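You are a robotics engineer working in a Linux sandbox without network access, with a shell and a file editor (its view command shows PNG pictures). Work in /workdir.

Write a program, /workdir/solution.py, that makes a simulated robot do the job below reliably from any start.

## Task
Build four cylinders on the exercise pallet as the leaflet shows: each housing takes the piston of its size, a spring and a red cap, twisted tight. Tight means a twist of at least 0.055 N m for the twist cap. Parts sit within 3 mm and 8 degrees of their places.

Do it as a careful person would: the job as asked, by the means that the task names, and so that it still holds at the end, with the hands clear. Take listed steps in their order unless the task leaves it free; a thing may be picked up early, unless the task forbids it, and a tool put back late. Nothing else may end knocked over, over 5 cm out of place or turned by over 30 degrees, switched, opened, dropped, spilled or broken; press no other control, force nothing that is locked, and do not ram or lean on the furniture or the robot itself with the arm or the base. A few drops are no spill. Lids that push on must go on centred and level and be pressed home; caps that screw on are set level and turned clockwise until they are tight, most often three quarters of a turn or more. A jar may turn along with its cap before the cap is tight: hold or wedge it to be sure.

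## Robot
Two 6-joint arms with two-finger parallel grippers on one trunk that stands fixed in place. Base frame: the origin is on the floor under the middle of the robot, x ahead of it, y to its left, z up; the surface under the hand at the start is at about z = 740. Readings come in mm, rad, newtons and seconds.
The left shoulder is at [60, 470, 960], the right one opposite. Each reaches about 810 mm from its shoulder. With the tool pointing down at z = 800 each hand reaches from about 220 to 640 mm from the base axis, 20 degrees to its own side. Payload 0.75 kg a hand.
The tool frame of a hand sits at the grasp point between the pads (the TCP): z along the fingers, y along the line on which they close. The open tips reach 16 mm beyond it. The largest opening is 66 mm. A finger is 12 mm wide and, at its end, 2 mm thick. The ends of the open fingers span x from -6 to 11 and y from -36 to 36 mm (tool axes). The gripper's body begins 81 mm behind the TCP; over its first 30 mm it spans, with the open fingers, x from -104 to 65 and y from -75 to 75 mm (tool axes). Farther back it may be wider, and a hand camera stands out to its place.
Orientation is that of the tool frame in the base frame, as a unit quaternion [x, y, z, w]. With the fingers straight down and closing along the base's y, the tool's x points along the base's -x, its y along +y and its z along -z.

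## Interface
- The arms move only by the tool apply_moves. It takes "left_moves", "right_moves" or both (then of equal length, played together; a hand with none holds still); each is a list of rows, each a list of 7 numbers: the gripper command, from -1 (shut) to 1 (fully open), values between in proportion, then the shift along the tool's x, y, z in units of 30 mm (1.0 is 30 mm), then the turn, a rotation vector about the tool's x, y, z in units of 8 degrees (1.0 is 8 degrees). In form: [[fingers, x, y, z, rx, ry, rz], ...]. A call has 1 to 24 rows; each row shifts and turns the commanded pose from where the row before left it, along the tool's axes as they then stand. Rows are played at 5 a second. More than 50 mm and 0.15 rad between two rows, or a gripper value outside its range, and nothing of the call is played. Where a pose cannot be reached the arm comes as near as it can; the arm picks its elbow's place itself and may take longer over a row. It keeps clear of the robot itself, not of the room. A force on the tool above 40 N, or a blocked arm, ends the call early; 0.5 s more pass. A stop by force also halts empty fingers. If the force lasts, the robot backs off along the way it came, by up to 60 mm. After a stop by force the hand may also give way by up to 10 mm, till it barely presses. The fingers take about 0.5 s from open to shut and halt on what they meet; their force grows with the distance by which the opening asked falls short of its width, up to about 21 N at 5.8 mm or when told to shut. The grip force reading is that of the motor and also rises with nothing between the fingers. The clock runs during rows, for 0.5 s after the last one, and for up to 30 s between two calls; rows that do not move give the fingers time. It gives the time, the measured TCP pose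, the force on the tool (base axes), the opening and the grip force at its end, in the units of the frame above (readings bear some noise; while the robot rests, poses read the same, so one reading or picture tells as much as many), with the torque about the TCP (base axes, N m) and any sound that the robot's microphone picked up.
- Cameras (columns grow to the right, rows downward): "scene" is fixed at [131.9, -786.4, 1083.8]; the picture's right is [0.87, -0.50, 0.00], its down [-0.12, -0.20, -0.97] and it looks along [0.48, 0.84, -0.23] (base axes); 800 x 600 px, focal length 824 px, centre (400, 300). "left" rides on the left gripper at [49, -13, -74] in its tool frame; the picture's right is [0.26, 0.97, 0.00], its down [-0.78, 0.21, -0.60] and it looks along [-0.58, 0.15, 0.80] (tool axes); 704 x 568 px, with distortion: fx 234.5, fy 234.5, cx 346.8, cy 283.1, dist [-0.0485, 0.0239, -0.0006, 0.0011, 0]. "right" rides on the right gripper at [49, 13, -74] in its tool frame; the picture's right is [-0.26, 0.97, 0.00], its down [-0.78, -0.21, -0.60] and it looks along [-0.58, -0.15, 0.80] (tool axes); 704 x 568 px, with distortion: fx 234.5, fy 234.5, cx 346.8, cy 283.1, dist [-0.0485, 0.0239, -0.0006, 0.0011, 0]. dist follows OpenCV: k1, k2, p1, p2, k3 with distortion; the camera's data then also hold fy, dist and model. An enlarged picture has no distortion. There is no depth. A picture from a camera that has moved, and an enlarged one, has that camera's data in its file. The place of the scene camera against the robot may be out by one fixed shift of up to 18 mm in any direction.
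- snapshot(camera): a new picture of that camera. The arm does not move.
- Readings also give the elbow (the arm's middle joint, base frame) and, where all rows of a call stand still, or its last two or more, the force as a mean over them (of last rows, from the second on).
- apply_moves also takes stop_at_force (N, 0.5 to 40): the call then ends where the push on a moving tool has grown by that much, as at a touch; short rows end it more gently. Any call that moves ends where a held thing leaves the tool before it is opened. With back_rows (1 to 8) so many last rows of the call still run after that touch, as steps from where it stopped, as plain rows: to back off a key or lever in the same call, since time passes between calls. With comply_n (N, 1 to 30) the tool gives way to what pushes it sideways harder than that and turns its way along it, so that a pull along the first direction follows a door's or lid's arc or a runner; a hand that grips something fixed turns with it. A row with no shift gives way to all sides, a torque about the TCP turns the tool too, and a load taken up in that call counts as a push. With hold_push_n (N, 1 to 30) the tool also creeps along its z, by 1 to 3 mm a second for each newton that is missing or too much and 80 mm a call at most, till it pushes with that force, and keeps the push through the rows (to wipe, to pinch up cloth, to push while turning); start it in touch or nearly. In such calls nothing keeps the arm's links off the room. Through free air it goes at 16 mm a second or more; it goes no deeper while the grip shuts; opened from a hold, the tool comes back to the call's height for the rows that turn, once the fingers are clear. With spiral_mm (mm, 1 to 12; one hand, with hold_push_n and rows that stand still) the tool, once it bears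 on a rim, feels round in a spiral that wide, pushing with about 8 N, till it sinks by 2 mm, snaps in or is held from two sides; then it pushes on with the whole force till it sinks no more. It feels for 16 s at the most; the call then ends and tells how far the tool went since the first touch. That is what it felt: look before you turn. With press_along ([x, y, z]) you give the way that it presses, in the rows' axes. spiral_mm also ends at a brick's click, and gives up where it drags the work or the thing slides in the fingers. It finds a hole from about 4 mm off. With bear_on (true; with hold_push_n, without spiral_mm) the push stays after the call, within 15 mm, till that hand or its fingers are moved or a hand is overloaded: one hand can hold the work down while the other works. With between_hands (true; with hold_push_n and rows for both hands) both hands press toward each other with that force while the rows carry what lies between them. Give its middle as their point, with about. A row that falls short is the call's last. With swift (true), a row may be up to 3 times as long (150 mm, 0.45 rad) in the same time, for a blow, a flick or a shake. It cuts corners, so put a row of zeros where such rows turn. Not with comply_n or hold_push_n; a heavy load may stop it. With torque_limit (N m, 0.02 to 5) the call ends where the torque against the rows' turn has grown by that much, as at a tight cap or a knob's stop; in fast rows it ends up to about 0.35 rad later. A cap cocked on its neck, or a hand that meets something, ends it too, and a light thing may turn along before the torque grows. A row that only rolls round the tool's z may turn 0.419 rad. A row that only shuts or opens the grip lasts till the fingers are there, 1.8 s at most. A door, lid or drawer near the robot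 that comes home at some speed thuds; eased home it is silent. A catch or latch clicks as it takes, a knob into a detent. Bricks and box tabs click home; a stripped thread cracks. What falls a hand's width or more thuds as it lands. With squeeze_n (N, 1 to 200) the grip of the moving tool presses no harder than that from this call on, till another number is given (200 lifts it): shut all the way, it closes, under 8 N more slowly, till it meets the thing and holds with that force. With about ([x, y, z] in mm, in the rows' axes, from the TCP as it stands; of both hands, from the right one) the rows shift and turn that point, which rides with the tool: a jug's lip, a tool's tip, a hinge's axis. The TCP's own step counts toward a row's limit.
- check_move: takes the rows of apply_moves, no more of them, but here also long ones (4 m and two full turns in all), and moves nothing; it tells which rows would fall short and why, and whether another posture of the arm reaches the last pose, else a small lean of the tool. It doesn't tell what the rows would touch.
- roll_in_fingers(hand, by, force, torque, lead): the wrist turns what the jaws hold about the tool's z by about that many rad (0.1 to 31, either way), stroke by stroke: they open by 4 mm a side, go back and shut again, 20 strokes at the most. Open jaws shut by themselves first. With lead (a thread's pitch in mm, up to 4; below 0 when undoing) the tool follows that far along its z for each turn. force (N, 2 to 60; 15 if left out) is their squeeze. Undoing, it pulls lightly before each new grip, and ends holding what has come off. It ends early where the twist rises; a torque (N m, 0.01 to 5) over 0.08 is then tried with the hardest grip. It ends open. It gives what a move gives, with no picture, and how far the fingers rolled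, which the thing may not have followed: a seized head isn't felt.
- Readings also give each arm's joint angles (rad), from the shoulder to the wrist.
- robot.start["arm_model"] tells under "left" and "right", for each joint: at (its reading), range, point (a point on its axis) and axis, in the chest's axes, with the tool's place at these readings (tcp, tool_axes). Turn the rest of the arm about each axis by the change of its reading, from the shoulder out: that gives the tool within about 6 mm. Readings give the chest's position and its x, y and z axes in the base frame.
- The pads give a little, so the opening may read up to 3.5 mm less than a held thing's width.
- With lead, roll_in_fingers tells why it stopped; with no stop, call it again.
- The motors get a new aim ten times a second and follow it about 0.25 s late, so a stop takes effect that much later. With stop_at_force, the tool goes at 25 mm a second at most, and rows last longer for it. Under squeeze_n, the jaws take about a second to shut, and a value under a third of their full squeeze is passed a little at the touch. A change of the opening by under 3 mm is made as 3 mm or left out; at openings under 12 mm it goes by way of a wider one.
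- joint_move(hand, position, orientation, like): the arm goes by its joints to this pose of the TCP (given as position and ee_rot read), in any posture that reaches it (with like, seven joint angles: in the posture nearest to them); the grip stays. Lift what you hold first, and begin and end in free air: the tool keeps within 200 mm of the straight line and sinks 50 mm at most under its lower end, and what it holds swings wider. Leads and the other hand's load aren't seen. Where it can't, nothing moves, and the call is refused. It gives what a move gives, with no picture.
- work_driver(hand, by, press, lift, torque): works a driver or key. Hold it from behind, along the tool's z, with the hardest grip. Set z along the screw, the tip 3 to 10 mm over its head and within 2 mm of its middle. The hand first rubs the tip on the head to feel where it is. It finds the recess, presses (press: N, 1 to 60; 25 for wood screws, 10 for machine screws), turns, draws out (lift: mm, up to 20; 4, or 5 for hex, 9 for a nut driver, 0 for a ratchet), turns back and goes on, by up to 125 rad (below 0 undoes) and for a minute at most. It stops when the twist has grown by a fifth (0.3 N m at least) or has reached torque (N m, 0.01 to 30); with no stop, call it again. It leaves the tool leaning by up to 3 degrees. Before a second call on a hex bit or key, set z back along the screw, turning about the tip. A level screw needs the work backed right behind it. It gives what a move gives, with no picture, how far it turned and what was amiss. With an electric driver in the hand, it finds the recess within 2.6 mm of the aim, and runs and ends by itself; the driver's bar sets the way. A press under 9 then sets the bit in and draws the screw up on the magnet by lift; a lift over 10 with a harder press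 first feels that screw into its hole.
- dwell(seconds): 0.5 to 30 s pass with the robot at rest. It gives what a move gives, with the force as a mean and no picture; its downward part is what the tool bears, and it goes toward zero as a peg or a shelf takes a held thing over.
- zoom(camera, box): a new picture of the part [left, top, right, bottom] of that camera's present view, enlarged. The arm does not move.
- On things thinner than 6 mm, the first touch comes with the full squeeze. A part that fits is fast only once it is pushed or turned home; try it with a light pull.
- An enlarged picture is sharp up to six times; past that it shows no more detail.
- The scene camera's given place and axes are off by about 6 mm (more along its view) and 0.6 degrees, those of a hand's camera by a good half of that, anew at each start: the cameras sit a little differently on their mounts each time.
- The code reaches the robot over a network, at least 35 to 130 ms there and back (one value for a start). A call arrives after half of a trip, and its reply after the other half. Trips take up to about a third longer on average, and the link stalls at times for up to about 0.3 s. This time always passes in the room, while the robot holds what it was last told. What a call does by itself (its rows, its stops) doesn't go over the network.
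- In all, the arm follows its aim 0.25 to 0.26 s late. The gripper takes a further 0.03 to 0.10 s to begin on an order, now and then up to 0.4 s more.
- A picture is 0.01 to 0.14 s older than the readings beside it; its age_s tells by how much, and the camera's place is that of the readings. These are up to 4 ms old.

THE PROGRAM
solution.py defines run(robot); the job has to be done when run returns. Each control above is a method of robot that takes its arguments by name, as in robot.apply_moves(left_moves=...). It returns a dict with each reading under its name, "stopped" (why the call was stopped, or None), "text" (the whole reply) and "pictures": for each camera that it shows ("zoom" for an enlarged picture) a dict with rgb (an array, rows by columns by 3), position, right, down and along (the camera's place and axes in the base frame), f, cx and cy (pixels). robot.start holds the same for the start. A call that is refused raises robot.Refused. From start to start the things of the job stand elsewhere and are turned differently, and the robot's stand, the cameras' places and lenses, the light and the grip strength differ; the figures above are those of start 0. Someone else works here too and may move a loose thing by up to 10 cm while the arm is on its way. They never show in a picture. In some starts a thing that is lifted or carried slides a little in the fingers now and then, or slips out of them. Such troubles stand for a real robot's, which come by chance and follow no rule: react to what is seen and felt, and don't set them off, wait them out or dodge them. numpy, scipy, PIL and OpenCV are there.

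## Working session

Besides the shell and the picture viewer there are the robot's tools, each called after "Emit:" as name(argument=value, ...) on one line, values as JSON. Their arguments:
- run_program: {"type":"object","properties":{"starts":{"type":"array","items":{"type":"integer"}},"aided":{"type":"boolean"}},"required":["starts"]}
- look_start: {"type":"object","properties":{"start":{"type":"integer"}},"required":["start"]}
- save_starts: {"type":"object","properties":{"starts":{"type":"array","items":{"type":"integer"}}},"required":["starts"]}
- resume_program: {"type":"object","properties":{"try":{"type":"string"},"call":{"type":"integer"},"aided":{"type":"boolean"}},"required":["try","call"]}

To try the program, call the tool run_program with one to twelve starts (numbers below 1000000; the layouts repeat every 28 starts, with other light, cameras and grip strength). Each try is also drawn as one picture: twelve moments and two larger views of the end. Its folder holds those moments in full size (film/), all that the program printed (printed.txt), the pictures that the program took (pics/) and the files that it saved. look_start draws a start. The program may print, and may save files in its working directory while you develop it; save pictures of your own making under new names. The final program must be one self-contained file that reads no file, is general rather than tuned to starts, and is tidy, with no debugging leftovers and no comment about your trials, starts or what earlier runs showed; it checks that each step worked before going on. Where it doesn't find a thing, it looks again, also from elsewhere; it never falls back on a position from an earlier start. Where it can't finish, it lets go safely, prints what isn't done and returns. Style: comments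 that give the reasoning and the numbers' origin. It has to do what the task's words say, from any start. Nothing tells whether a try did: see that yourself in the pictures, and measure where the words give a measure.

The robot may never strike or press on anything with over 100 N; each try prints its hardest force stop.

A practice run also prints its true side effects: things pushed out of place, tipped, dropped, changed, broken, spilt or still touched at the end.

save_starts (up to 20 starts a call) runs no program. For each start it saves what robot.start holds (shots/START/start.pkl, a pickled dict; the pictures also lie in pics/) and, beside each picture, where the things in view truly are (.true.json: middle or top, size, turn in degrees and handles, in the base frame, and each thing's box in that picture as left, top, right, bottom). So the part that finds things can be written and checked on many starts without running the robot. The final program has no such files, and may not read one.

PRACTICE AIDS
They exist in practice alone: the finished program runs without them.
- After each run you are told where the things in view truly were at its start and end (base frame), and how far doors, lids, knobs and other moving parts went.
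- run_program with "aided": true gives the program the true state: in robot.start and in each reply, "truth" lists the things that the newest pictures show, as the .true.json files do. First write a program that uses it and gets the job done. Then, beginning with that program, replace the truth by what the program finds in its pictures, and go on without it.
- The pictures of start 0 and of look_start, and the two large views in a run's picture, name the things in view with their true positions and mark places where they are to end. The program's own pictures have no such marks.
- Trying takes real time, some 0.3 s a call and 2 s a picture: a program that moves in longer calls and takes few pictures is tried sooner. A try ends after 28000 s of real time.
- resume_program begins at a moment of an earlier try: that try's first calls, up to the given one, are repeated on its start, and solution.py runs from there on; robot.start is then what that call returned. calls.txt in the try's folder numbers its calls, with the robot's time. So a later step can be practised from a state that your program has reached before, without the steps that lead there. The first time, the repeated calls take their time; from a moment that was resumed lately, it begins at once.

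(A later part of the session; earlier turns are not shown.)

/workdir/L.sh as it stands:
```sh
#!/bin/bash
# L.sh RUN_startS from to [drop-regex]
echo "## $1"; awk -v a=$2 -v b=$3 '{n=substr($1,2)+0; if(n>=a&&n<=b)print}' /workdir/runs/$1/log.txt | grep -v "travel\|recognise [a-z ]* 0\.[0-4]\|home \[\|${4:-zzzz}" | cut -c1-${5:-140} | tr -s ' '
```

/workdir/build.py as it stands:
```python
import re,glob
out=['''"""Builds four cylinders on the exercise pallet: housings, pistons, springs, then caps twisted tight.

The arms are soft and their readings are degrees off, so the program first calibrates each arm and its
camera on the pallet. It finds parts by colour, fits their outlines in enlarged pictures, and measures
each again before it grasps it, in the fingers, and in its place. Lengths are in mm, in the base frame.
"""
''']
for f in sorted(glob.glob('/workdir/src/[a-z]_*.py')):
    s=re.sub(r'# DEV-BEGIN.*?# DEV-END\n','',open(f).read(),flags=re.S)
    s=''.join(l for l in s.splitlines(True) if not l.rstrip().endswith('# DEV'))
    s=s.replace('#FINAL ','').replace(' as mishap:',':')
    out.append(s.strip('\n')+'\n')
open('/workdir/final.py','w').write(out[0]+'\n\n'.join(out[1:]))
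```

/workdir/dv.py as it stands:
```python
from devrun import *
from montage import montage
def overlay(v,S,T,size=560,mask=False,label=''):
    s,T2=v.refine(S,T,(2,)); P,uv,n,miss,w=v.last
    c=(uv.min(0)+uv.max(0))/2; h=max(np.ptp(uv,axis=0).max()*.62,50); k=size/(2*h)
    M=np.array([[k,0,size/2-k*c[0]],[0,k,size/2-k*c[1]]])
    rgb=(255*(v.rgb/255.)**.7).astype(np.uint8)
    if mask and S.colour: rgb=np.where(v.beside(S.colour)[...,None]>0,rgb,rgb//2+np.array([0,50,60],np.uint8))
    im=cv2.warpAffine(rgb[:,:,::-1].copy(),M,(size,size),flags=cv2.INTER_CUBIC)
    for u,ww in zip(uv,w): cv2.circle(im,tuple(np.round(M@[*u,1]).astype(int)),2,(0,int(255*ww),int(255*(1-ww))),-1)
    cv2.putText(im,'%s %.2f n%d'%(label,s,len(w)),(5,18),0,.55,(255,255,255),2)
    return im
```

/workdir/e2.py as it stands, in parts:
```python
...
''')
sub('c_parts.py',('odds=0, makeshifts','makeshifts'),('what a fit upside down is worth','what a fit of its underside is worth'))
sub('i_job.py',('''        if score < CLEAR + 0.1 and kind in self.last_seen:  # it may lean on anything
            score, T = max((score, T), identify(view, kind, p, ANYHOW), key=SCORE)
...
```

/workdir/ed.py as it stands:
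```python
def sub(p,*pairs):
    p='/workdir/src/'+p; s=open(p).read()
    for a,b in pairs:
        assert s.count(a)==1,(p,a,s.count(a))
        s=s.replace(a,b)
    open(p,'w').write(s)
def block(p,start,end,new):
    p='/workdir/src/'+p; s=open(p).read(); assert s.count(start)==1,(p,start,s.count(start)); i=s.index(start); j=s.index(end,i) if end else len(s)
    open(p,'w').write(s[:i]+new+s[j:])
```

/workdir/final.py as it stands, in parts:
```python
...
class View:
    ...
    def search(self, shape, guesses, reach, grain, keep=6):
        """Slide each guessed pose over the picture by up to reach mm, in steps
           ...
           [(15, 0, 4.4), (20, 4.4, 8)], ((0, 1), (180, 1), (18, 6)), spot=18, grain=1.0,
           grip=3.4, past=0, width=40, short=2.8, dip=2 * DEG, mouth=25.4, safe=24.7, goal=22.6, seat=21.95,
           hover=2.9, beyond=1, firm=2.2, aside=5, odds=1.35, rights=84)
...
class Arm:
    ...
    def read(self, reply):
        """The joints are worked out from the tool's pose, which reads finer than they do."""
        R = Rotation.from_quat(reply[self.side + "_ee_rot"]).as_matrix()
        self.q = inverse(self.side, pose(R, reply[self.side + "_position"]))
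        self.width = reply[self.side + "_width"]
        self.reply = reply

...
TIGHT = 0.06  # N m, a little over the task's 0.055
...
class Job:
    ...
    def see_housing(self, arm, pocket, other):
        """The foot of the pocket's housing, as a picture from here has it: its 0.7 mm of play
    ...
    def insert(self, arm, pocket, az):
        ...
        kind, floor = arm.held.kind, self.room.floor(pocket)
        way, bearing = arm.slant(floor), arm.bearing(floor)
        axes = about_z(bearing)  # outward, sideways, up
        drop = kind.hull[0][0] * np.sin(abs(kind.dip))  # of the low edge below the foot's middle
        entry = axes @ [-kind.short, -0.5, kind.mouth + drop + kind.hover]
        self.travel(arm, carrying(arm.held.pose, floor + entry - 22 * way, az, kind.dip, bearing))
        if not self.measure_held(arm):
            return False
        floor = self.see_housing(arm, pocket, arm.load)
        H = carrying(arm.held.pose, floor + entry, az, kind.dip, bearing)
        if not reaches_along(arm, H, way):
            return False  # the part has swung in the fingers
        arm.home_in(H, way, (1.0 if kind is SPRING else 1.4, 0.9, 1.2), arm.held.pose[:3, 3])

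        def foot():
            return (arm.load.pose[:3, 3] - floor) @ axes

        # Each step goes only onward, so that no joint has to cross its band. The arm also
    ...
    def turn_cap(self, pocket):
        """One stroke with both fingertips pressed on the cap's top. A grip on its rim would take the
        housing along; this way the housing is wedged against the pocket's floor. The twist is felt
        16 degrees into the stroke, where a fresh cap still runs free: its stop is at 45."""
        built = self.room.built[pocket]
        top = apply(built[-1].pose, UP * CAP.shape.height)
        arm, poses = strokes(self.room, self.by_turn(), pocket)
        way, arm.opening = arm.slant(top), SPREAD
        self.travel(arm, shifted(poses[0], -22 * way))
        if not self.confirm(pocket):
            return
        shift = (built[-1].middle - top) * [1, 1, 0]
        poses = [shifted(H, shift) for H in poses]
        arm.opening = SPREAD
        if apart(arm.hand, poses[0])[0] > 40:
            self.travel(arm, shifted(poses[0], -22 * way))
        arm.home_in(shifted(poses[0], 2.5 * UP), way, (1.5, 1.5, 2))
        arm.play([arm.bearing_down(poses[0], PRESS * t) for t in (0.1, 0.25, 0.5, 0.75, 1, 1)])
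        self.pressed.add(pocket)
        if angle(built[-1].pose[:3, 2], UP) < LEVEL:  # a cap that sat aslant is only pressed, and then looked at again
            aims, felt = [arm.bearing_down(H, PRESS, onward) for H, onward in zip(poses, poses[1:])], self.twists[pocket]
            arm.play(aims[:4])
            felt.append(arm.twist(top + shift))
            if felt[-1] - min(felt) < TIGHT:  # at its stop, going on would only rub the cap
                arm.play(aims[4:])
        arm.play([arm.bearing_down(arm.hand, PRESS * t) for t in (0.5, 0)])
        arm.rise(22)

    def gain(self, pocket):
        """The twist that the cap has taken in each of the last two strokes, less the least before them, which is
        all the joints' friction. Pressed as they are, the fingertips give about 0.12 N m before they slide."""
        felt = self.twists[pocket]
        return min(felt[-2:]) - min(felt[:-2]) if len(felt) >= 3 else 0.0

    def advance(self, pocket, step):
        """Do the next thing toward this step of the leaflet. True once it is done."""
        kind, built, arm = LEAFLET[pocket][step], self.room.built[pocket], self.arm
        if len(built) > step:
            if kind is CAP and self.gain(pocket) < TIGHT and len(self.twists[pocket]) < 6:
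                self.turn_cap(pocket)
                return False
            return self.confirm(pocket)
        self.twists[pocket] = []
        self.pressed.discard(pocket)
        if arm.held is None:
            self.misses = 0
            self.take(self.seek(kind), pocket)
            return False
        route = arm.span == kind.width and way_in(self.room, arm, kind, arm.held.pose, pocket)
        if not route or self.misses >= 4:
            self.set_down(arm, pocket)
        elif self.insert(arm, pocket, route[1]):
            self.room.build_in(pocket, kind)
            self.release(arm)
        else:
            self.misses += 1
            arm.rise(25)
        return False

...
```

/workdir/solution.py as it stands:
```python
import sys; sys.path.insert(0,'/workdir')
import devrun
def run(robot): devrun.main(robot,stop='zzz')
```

```bash
cd /workdir && ./L.sh 064_start323 640 755 'zzz' 125 | head -90
```

```text
## 064_start323
#640 TRUE housing[576 1] t0 z[789 814] cap[576 1] t0 z[810 818] yaw 45 REL 185
#640 seated? red cap True 0.73 [ 0.4 -0.4 -0.3] tilt 0.43
#640 ===== 3 near left t 971 real 1140
#643 recognise red cap 0.82 [ 604.3 -124.4 762. ] tilt 0.67 low 757.86 out True
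#643 grasp right cost 1.00 lean 30.00 pitch 30.00 way [ 0.4 0.5 -1. ] span 40 open 56
#645 watch red cap 0.80 moved [0.1 0.5 0.1] tilt 0.53 low 757.95
#650 watch red cap 0.77 moved [-0.1 0.1 0.5] tilt 0.64 low 758.46
#651 shut miss [ 1.4 -1. -1.4] w 38.40
#654 held 0.66 slid [-0.2 -0.1 -0.2] swung 1.56 pitch 29.39 w 38.40 y 0.01
#655 TRUE housing[466 69] t0 z[789 814] cap[460 53] t2 z[838 849] yaw -12 REL 306
#655 housing 0.52 [ 1.7 -0.1 0.2] n 257
#659 lower [-3.3 -0.4 27.8] push 0.00
#660 lower [-3.2 -0.3 25.7] push -0.12
#661 lower [-2.7 -0.3 25.2] push 1.40
#662 lower [-0.2 -0.4 25. ] push 1.48
#663 lower [ 1.2 -0.6 24.9] push 1.69
#664 lower [ 2. -0.3 25. ] push 3.80
#665 lower [ 2.2 -0. 24.8] push 5.61
#666 TRUE housing[466 70] t2 z[789 815] cap[467 70] t2 z[812 822] yaw -12 REL 306
#666 held 0.71 slid [ 0.2 0.1 -0.4] swung 0.27 pitch 29.59 w 38.40 y 0.07
#666 down [ 1.8 0. 25. ] spare -0.32 tilt [1.9 0. ]
#669 held 0.66 slid [-0.2 -0.1 0.3] swung 0.19 pitch 29.47 w 38.40 y 0.01
#670 TRUE housing[465 70] t0 z[789 814] cap[458 52] t3 z[836 847] yaw -15 REL 309
#670 housing 0.49 [ 1.9 1.4 -0.1] n 221
#673 lower [-4. -1. 29.7] push 0.00
#674 lower [-4.3 -0.2 27.3] push -0.44
#675 lower [-4.2 -0.5 26.1] push 0.35
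#676 lower [-3.3 -0.5 25.5] push 1.74
#677 lower [-0.4 -0.3 25. ] push 1.57
#678 lower [ 1. 0.1 25.1] push 1.97
#679 lower [ 1.9 0.1 25.3] push 4.20
#680 lower [ 3.1 0.3 26. ] push 6.86
#681 TRUE housing[466 71] t5 z[788 818] cap[467 72] t2 z[813 823] yaw -15 REL 308
#681 held 0.71 slid [ 0.8 0.1 -0.4] swung 0.63 pitch 29.69 w 38.40 y 0.07
#681 down [ 2.2 0.4 26. ] spare -0.31 tilt [ 1.6 -0.4]
#684 held 0.64 slid [-0. -0. 0.2] swung 1.01 pitch 30.71 w 38.40 y 0.03
#685 TRUE housing[465 70] t0 z[789 814] cap[458 52] t3 z[836 847] yaw -15 REL 308
#685 housing 0.50 [1.4 1.8 0.4] n 230
#689 lower [-2.8 -0.4 29.2] push 0.00
#690 lower [-2.6 -0.3 27.6] push 0.39
#691 lower [-2.5 -0.4 26.1] push 0.89
#692 lower [-1.6 -0.4 24.9] push 1.75
#693 lower [-0.4 -0.4 24.8] push 1.91
#694 lower [ 1.8 -0.6 25.2] push 2.62
#695 lower [ 2. -0.6 25.2] push 4.62
#696 lower [ 3.9 -0.5 26.2] push 7.64
#697 TRUE housing[466 71] t6 z[788 819] cap[468 74] t5 z[813 825] yaw -16 REL 308
#697 held 0.68 slid [ 0.5 0. -0.5] swung 3.15 pitch 33.82 w 38.40 y 0.05
#697 down [ 3.2 -0.4 26.3] spare -0.24 tilt [ 3.9 -0.7]
#700 held 0.64 slid [-0.1 -0. 0.2] swung 0.15 pitch 33.96 w 38.40 y 0.04
#701 TRUE housing[465 71] t0 z[789 814] cap[459 53] t3 z[836 847] yaw -16 REL 309
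#701 housing 0.53 [1.5 1.8 0.3] n 257
#703 lower [-3.6 -0.5 29.5] push 0.00
#704 lower [-3.7 -0.5 25.5] push -2.06
#705 lower [-2.8 -0.4 25.6] push 0.07
#706 lower [-1.2 -0.5 25. ] push 1.50
#707 lower [ 0.1 -0.5 25. ] push 1.84
#708 lower [ 1. -0.6 25. ] push 2.09
#709 lower [ 1.1 -0.5 24.9] push 3.99
#710 lower [ 2.5 -0.3 25.2] push 6.32
#711 TRUE housing[466 71] t3 z[789 816] cap[467 72] t2 z[813 823] yaw -16 REL 308
#711 held 0.68 slid [ 0.2 0. -0.2] swung 0.60 pitch 34.54 w 38.40 y 0.07
#711 down [ 2.2 -0.2 25.2] spare -0.23 tilt [ 1.8 -0.3]
#714 held 0.67 slid [-0.1 -0. 0.2] swung 0.30 pitch 34.84 w 38.40 y 0.03
#720 set down 1.05 tilt 5.67
#725 recognise red cap 0.80 [352.2 102.5 744.4] tilt 0.92 low 740.18 out True
#725 grasp left cost 2.80 lean 10.00 pitch 10.00 way [ 0.5 -0.3 -1. ] span 40 open 56
#728 watch red cap 0.85 moved [-1.1 -1.5 0.4] tilt 0.07 low 740.84
#732 watch red cap 0.85 moved [-0.3 0. -0.3] tilt 0.24 low 740.48
#733 shut miss [0.2 0.4 0.6] w 38.40
#736 held 0.70 slid [-1.2 0. -0.3] swung 0.10 pitch 10.10 w 38.40 y 0.02
#737 TRUE housing[465 70] t0 z[789 814] cap[449 75] t2 z[836 846] yaw -15 REL 315
#737 housing 0.42 [ 3.8 -0. -3. ] n 30
#740 lower [-2. -0.2 29.1] push 0.00
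#741 lower [-2.4 -0. 27.6] push 0.49
#742 lower [-1.2 -0.2 27.9] push 2.79
#743 lower [-1.5 -0.1 25.2] push 2.10
#744 lower [-0.1 -0.2 24.9] push 2.11
#745 lower [ 0.4 -0.1 24.8] push 2.30
#746 lower [ 1.1 0.3 24.2] push 2.01
#747 lower [ 1.7 0.5 22.9] push 2.28
#748 TRUE housing[465 69] t1 z[789 814] cap[466 69] t2 z[811 821] yaw -14 REL 314
#748 held 0.76 slid [ 0.1 0. -0.2] swung 0.13 pitch 10.22 w 38.40 y 0.03
#748 down [ 1.6 0.5 23. ] spare 1.66 tilt [2. 0.]
#752 TRUE housing[465 69] t0 z[789 814] cap[465 69] t5 z[809 822] yaw -14 REL 314
#752 seated? red cap True 0.82 [1.1 0.2 1.1] tilt 4.46
```

```bash
cd /workdir && cat t87.py | head -30; python3 - <<'E'
import glob,re,numpy as np
R=[]
for f in sorted(glob.glob('runs/064_start*/log.txt')):
    cap=False;miss=None
    for l in open(f):
        if 'watch' in l: cap='red cap' in l
        if cap and 'shut miss' in l: miss=[float(x) for x in re.search(r'\[(.*?)\]',l).group(1).split()]; sl=None
        if cap and ' held ' in l and miss and sl is None:
            sl=[float(x) for x in re.search(r'\[(.*?)\]',l).group(1).split()]; pitch=float(l.split('pitch')[1].split()[0])
        if cap and re.search(r' down \[',l) and miss:
            d=[float(x) for x in re.search(r'\[(.*?)\]',l).group(1).split()]
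            R.append((miss[2],sl[2],round(pitch),d[0],d[2],float(l.split('spare')[1].split()[0]))); miss=None
for r in sorted(R): print(r,end=' ')
E
```

```text
# where does the cap's flange sit against the fingertips, as measured in the first 'held' picture
from dv import *
import re
for d in sorted(glob.glob('runs/060_*')+glob.glob('runs/062_*')):
    out=[]; last=None
    L=open(d+'/log.txt').read().splitlines()
    for i,l in enumerate(L):
        if ' shut ' in l and 'red cap' in L[i-1]:
            n=int(l.split()[0][1:]); f=glob.glob(d+'/x%04d_watch.npz'%(n-1))[0]
            z=np.load(f); cov,items,_=pickle.loads(z['rest'].tobytes()); H=cov[0][1]; T=items[0][1]
            X=inv(H)@T; a=apply(X,UP*7.2); s='(%.1f %.1f)'%(a[0],a[2])
            nxt=[m for m in L[i+1:i+8] if ' held ' in m or 'left the tool' in m][:1]
            if nxt and ' held 0' in nxt[0]:
                f=glob.glob(d+'/x%04d_held.npz'%int(nxt[0].split()[0][1:]))[0]; z=np.load(f); cov,items,ex=pickle.loads(z['rest'].tobytes())
                b=apply(inv(ex[1])@items[0][1],UP*7.2); s+='>(%.1f %.1f)'%(b[0],b[2])
            elif nxt: s+='>OUT' if 'chaos' not in nxt[0] else '>c'
            out.append('%d°'%(angle(X[:3,2],-UP)/DEG)+s)
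    print(d[-3:],' '.join(out))
(-1.4, -0.2, 29, 1.8, 25.0, -0.32) (-1.1, -0.1, 40, 2.0, 24.2, 0.46) (-1.1, 0.5, 20, -0.4, 24.9, -0.17) (-1.0, 0.2, 29, 1.1, 24.1, 0.76) (-0.9, -0.4, 40, 0.5, 24.2, 0.47) (-0.8, 0.1, 20, -0.1, 24.5, 0.2) (-0.7, 0.4, 20, -0.4, 22.8, 1.92) (-0.6, 0.1, 25, 0.2, 22.6, 2.15) (-0.5, -0.2, 22, -0.6, 23.0, 1.7) (-0.5, -0.1, 40, -0.3, 22.1, 2.65) (-0.4, -0.0, 20, 1.2, 23.0, 1.71) (-0.3, -0.5, 40, 0.8, 24.2, 0.52) (-0.3, -0.3, 29, 0.5, 23.6, 1.09) (-0.2, -0.2, 34, 1.1, 23.8, 0.92) (-0.2, 0.2, 20, 0.8, 23.7, 1.1) (-0.2, 0.2, 24, 0.0, 22.3, 2.36) (-0.2, 0.2, 29, 2.4, 22.5, 2.15) (-0.1, -0.2, 46, 0.3, 24.3, 0.35) (-0.1, -0.1, 40, 0.2, 23.5, 1.17) (-0.1, -0.0, 34, 1.3, 23.1, 1.56) (-0.1, 0.3, 44, -0.4, 23.0, 1.74) (-0.1, 0.4, 40, -0.0, 24.4, 0.33) (-0.0, -0.1, 35, 1.6, 24.2, 0.46) (0.1, -0.1, 20, 0.2, 22.6, 2.13) (0.1, 0.2, 30, 0.8, 22.9, 1.8) (0.2, -0.1, 40, -0.5, 22.3, 2.42) (0.2, 0.4, 35, 1.0, 23.0, 1.73) (0.3, -0.3, 35, 1.1, 24.2, 0.5) (0.3, -0.0, 20, 0.3, 23.0, 1.71) (0.3, 0.2, 24, 1.5, 22.1, 2.63) (0.3, 0.8, 25, 0.3, 22.9, 1.79) (0.4, 0.3, 25, 0.4, 21.8, 2.94) (0.5, 0.1, 25, -1.4, 24.3, 0.4) (0.5, 0.2, 29, 0.6, 23.0, 1.68) (0.5, 0.3, 24, -0.3, 24.5, 0.17) (0.5, 0.6, 14, -0.1, 23.8, 0.89) (0.5, 0.6, 40, 0.1, 23.2, 1.52) (0.6, -0.5, 20, -0.1, 22.7, 2.01) (0.6, -0.5, 40, 1.6, 23.2, 1.67) (0.6, -0.3, 10, 1.6, 23.0, 1.66) (0.6, -0.3, 40, 0.6, 24.1, 0.57) (0.6, -0.3, 40, 3.0, 24.9, 0.74) (0.6, 0.4, 35, -1.0, 24.5, 0.24) (0.7, -0.3, 20, 0.5, 22.6, 2.08) (0.7, 0.0, 29, 0.9, 22.5, 2.19) (0.7, 0.4, 24, 0.8, 22.8, 1.9) (0.8, 0.1, 25, -0.0, 22.0, 2.71) (1.0, 0.0, 20, 0.9, 22.9, 1.8) (1.3, 0.2, 24, 0.2, 24.0, 0.74) 
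```

```bash
cd /workdir && python3 - <<'E'
from ed import *
sub('c_parts.py',("grip=3.4, past=0, width=40","grip=3.7, past=0, width=40"))
sub('i_job.py',
 ("if felt[-1] - min(felt) < TIGHT:","if felt[-1] - min(felt[:2]) < TIGHT:"),
 ('''        floor = self.see_housing(arm, pocket, arm.load)
''','''        # A fit is least sure of the distance from the camera, so after two misses it aims nearer, then farther.
        floor = self.see_housing(arm, pocket, arm.load) + axes[:, 0] * (0, 0, -2, 2)[self.misses]
'''))
block('i_job.py','    def gain(self, pocket):','    def advance','''    def gain(self, pocket):
        """The twist that the cap has taken in at least two strokes, less that of a free stroke, which is all the
        joints' friction. Pressed as they are, the fingertips give about 0.12 N m before they or the housing slide."""
        felt = self.twists[pocket]
        return sorted(felt)[-2] - min(felt[:2]) if len(felt) >= 3 else 0.0

''')
E
python3 build.py && cp final.py solution.py && python3 - <<'E'
import ast,re
s=open('/workdir/solution.py').read()
t=ast.parse(s)
names=[n.id for n in ast.walk(t) if isinstance(n,ast.Name)]+[n.attr for n in ast.walk(t) if isinstance(n,ast.Attribute)]
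from collections import Counter
c=Counter(names)
for n in ast.walk(t):
    if isinstance(n,(ast.FunctionDef,ast.ClassDef)) and c[n.name]==0: print('unused def',n.name)
stores=Counter(n.id for n in ast.walk(t) if isinstance(n,ast.Name) and isinstance(n.ctx,ast.Store))
loads=Counter(n.id for n in ast.walk(t) if isinstance(n,ast.Name) and isinstance(n.ctx,ast.Load))
print('never loaded',[k for k in stores if not loads[k] and not c[k]-stores[k]])
import builtins
defs={n.name for n in ast.walk(t) if isinstance(n,(ast.FunctionDef,ast.ClassDef))}|{a.arg for n in ast.walk(t) if isinstance(n,ast.arguments) for a in n.args+n.kwonlyargs+[x for x in (n.vararg,n.kwarg) if x]}|{(a.asname or a.name) for n in ast.walk(t) if isinstance(n,(ast.Import,ast.ImportFrom)) for a in n.names}
print('undefined',[k for k in loads if k not in stores and k not in defs and not hasattr(builtins,k)])
# per function unused locals
for f in ast.walk(t):
    if isinstance(f,ast.FunctionDef):
        st={n.id for n in ast.walk(f) if isinstance(n,ast.Name) and isinstance(n.ctx,ast.Store)}
        ld={n.id for n in ast.walk(f) if isinstance(n,ast.Name) and isinstance(n.ctx,ast.Load)}
        if st-ld-{'_'}: print(f.name,st-ld-{'_'})
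print(max(map(len,s.splitlines())), len(s.splitlines()), re.findall(r'DEV|note\(|show\(',s))
E
```

```text
unused def run
unused def __init__
unused def __init__
unused def __init__
unused def __init__
unused def __init__
unused def __init__
unused def __post_init__
unused def __init__
unused def __init__
unused def __init__
unused def __init__
unused def __init__
never loaded ['_']
undefined ['reason']
135 1863 []
```

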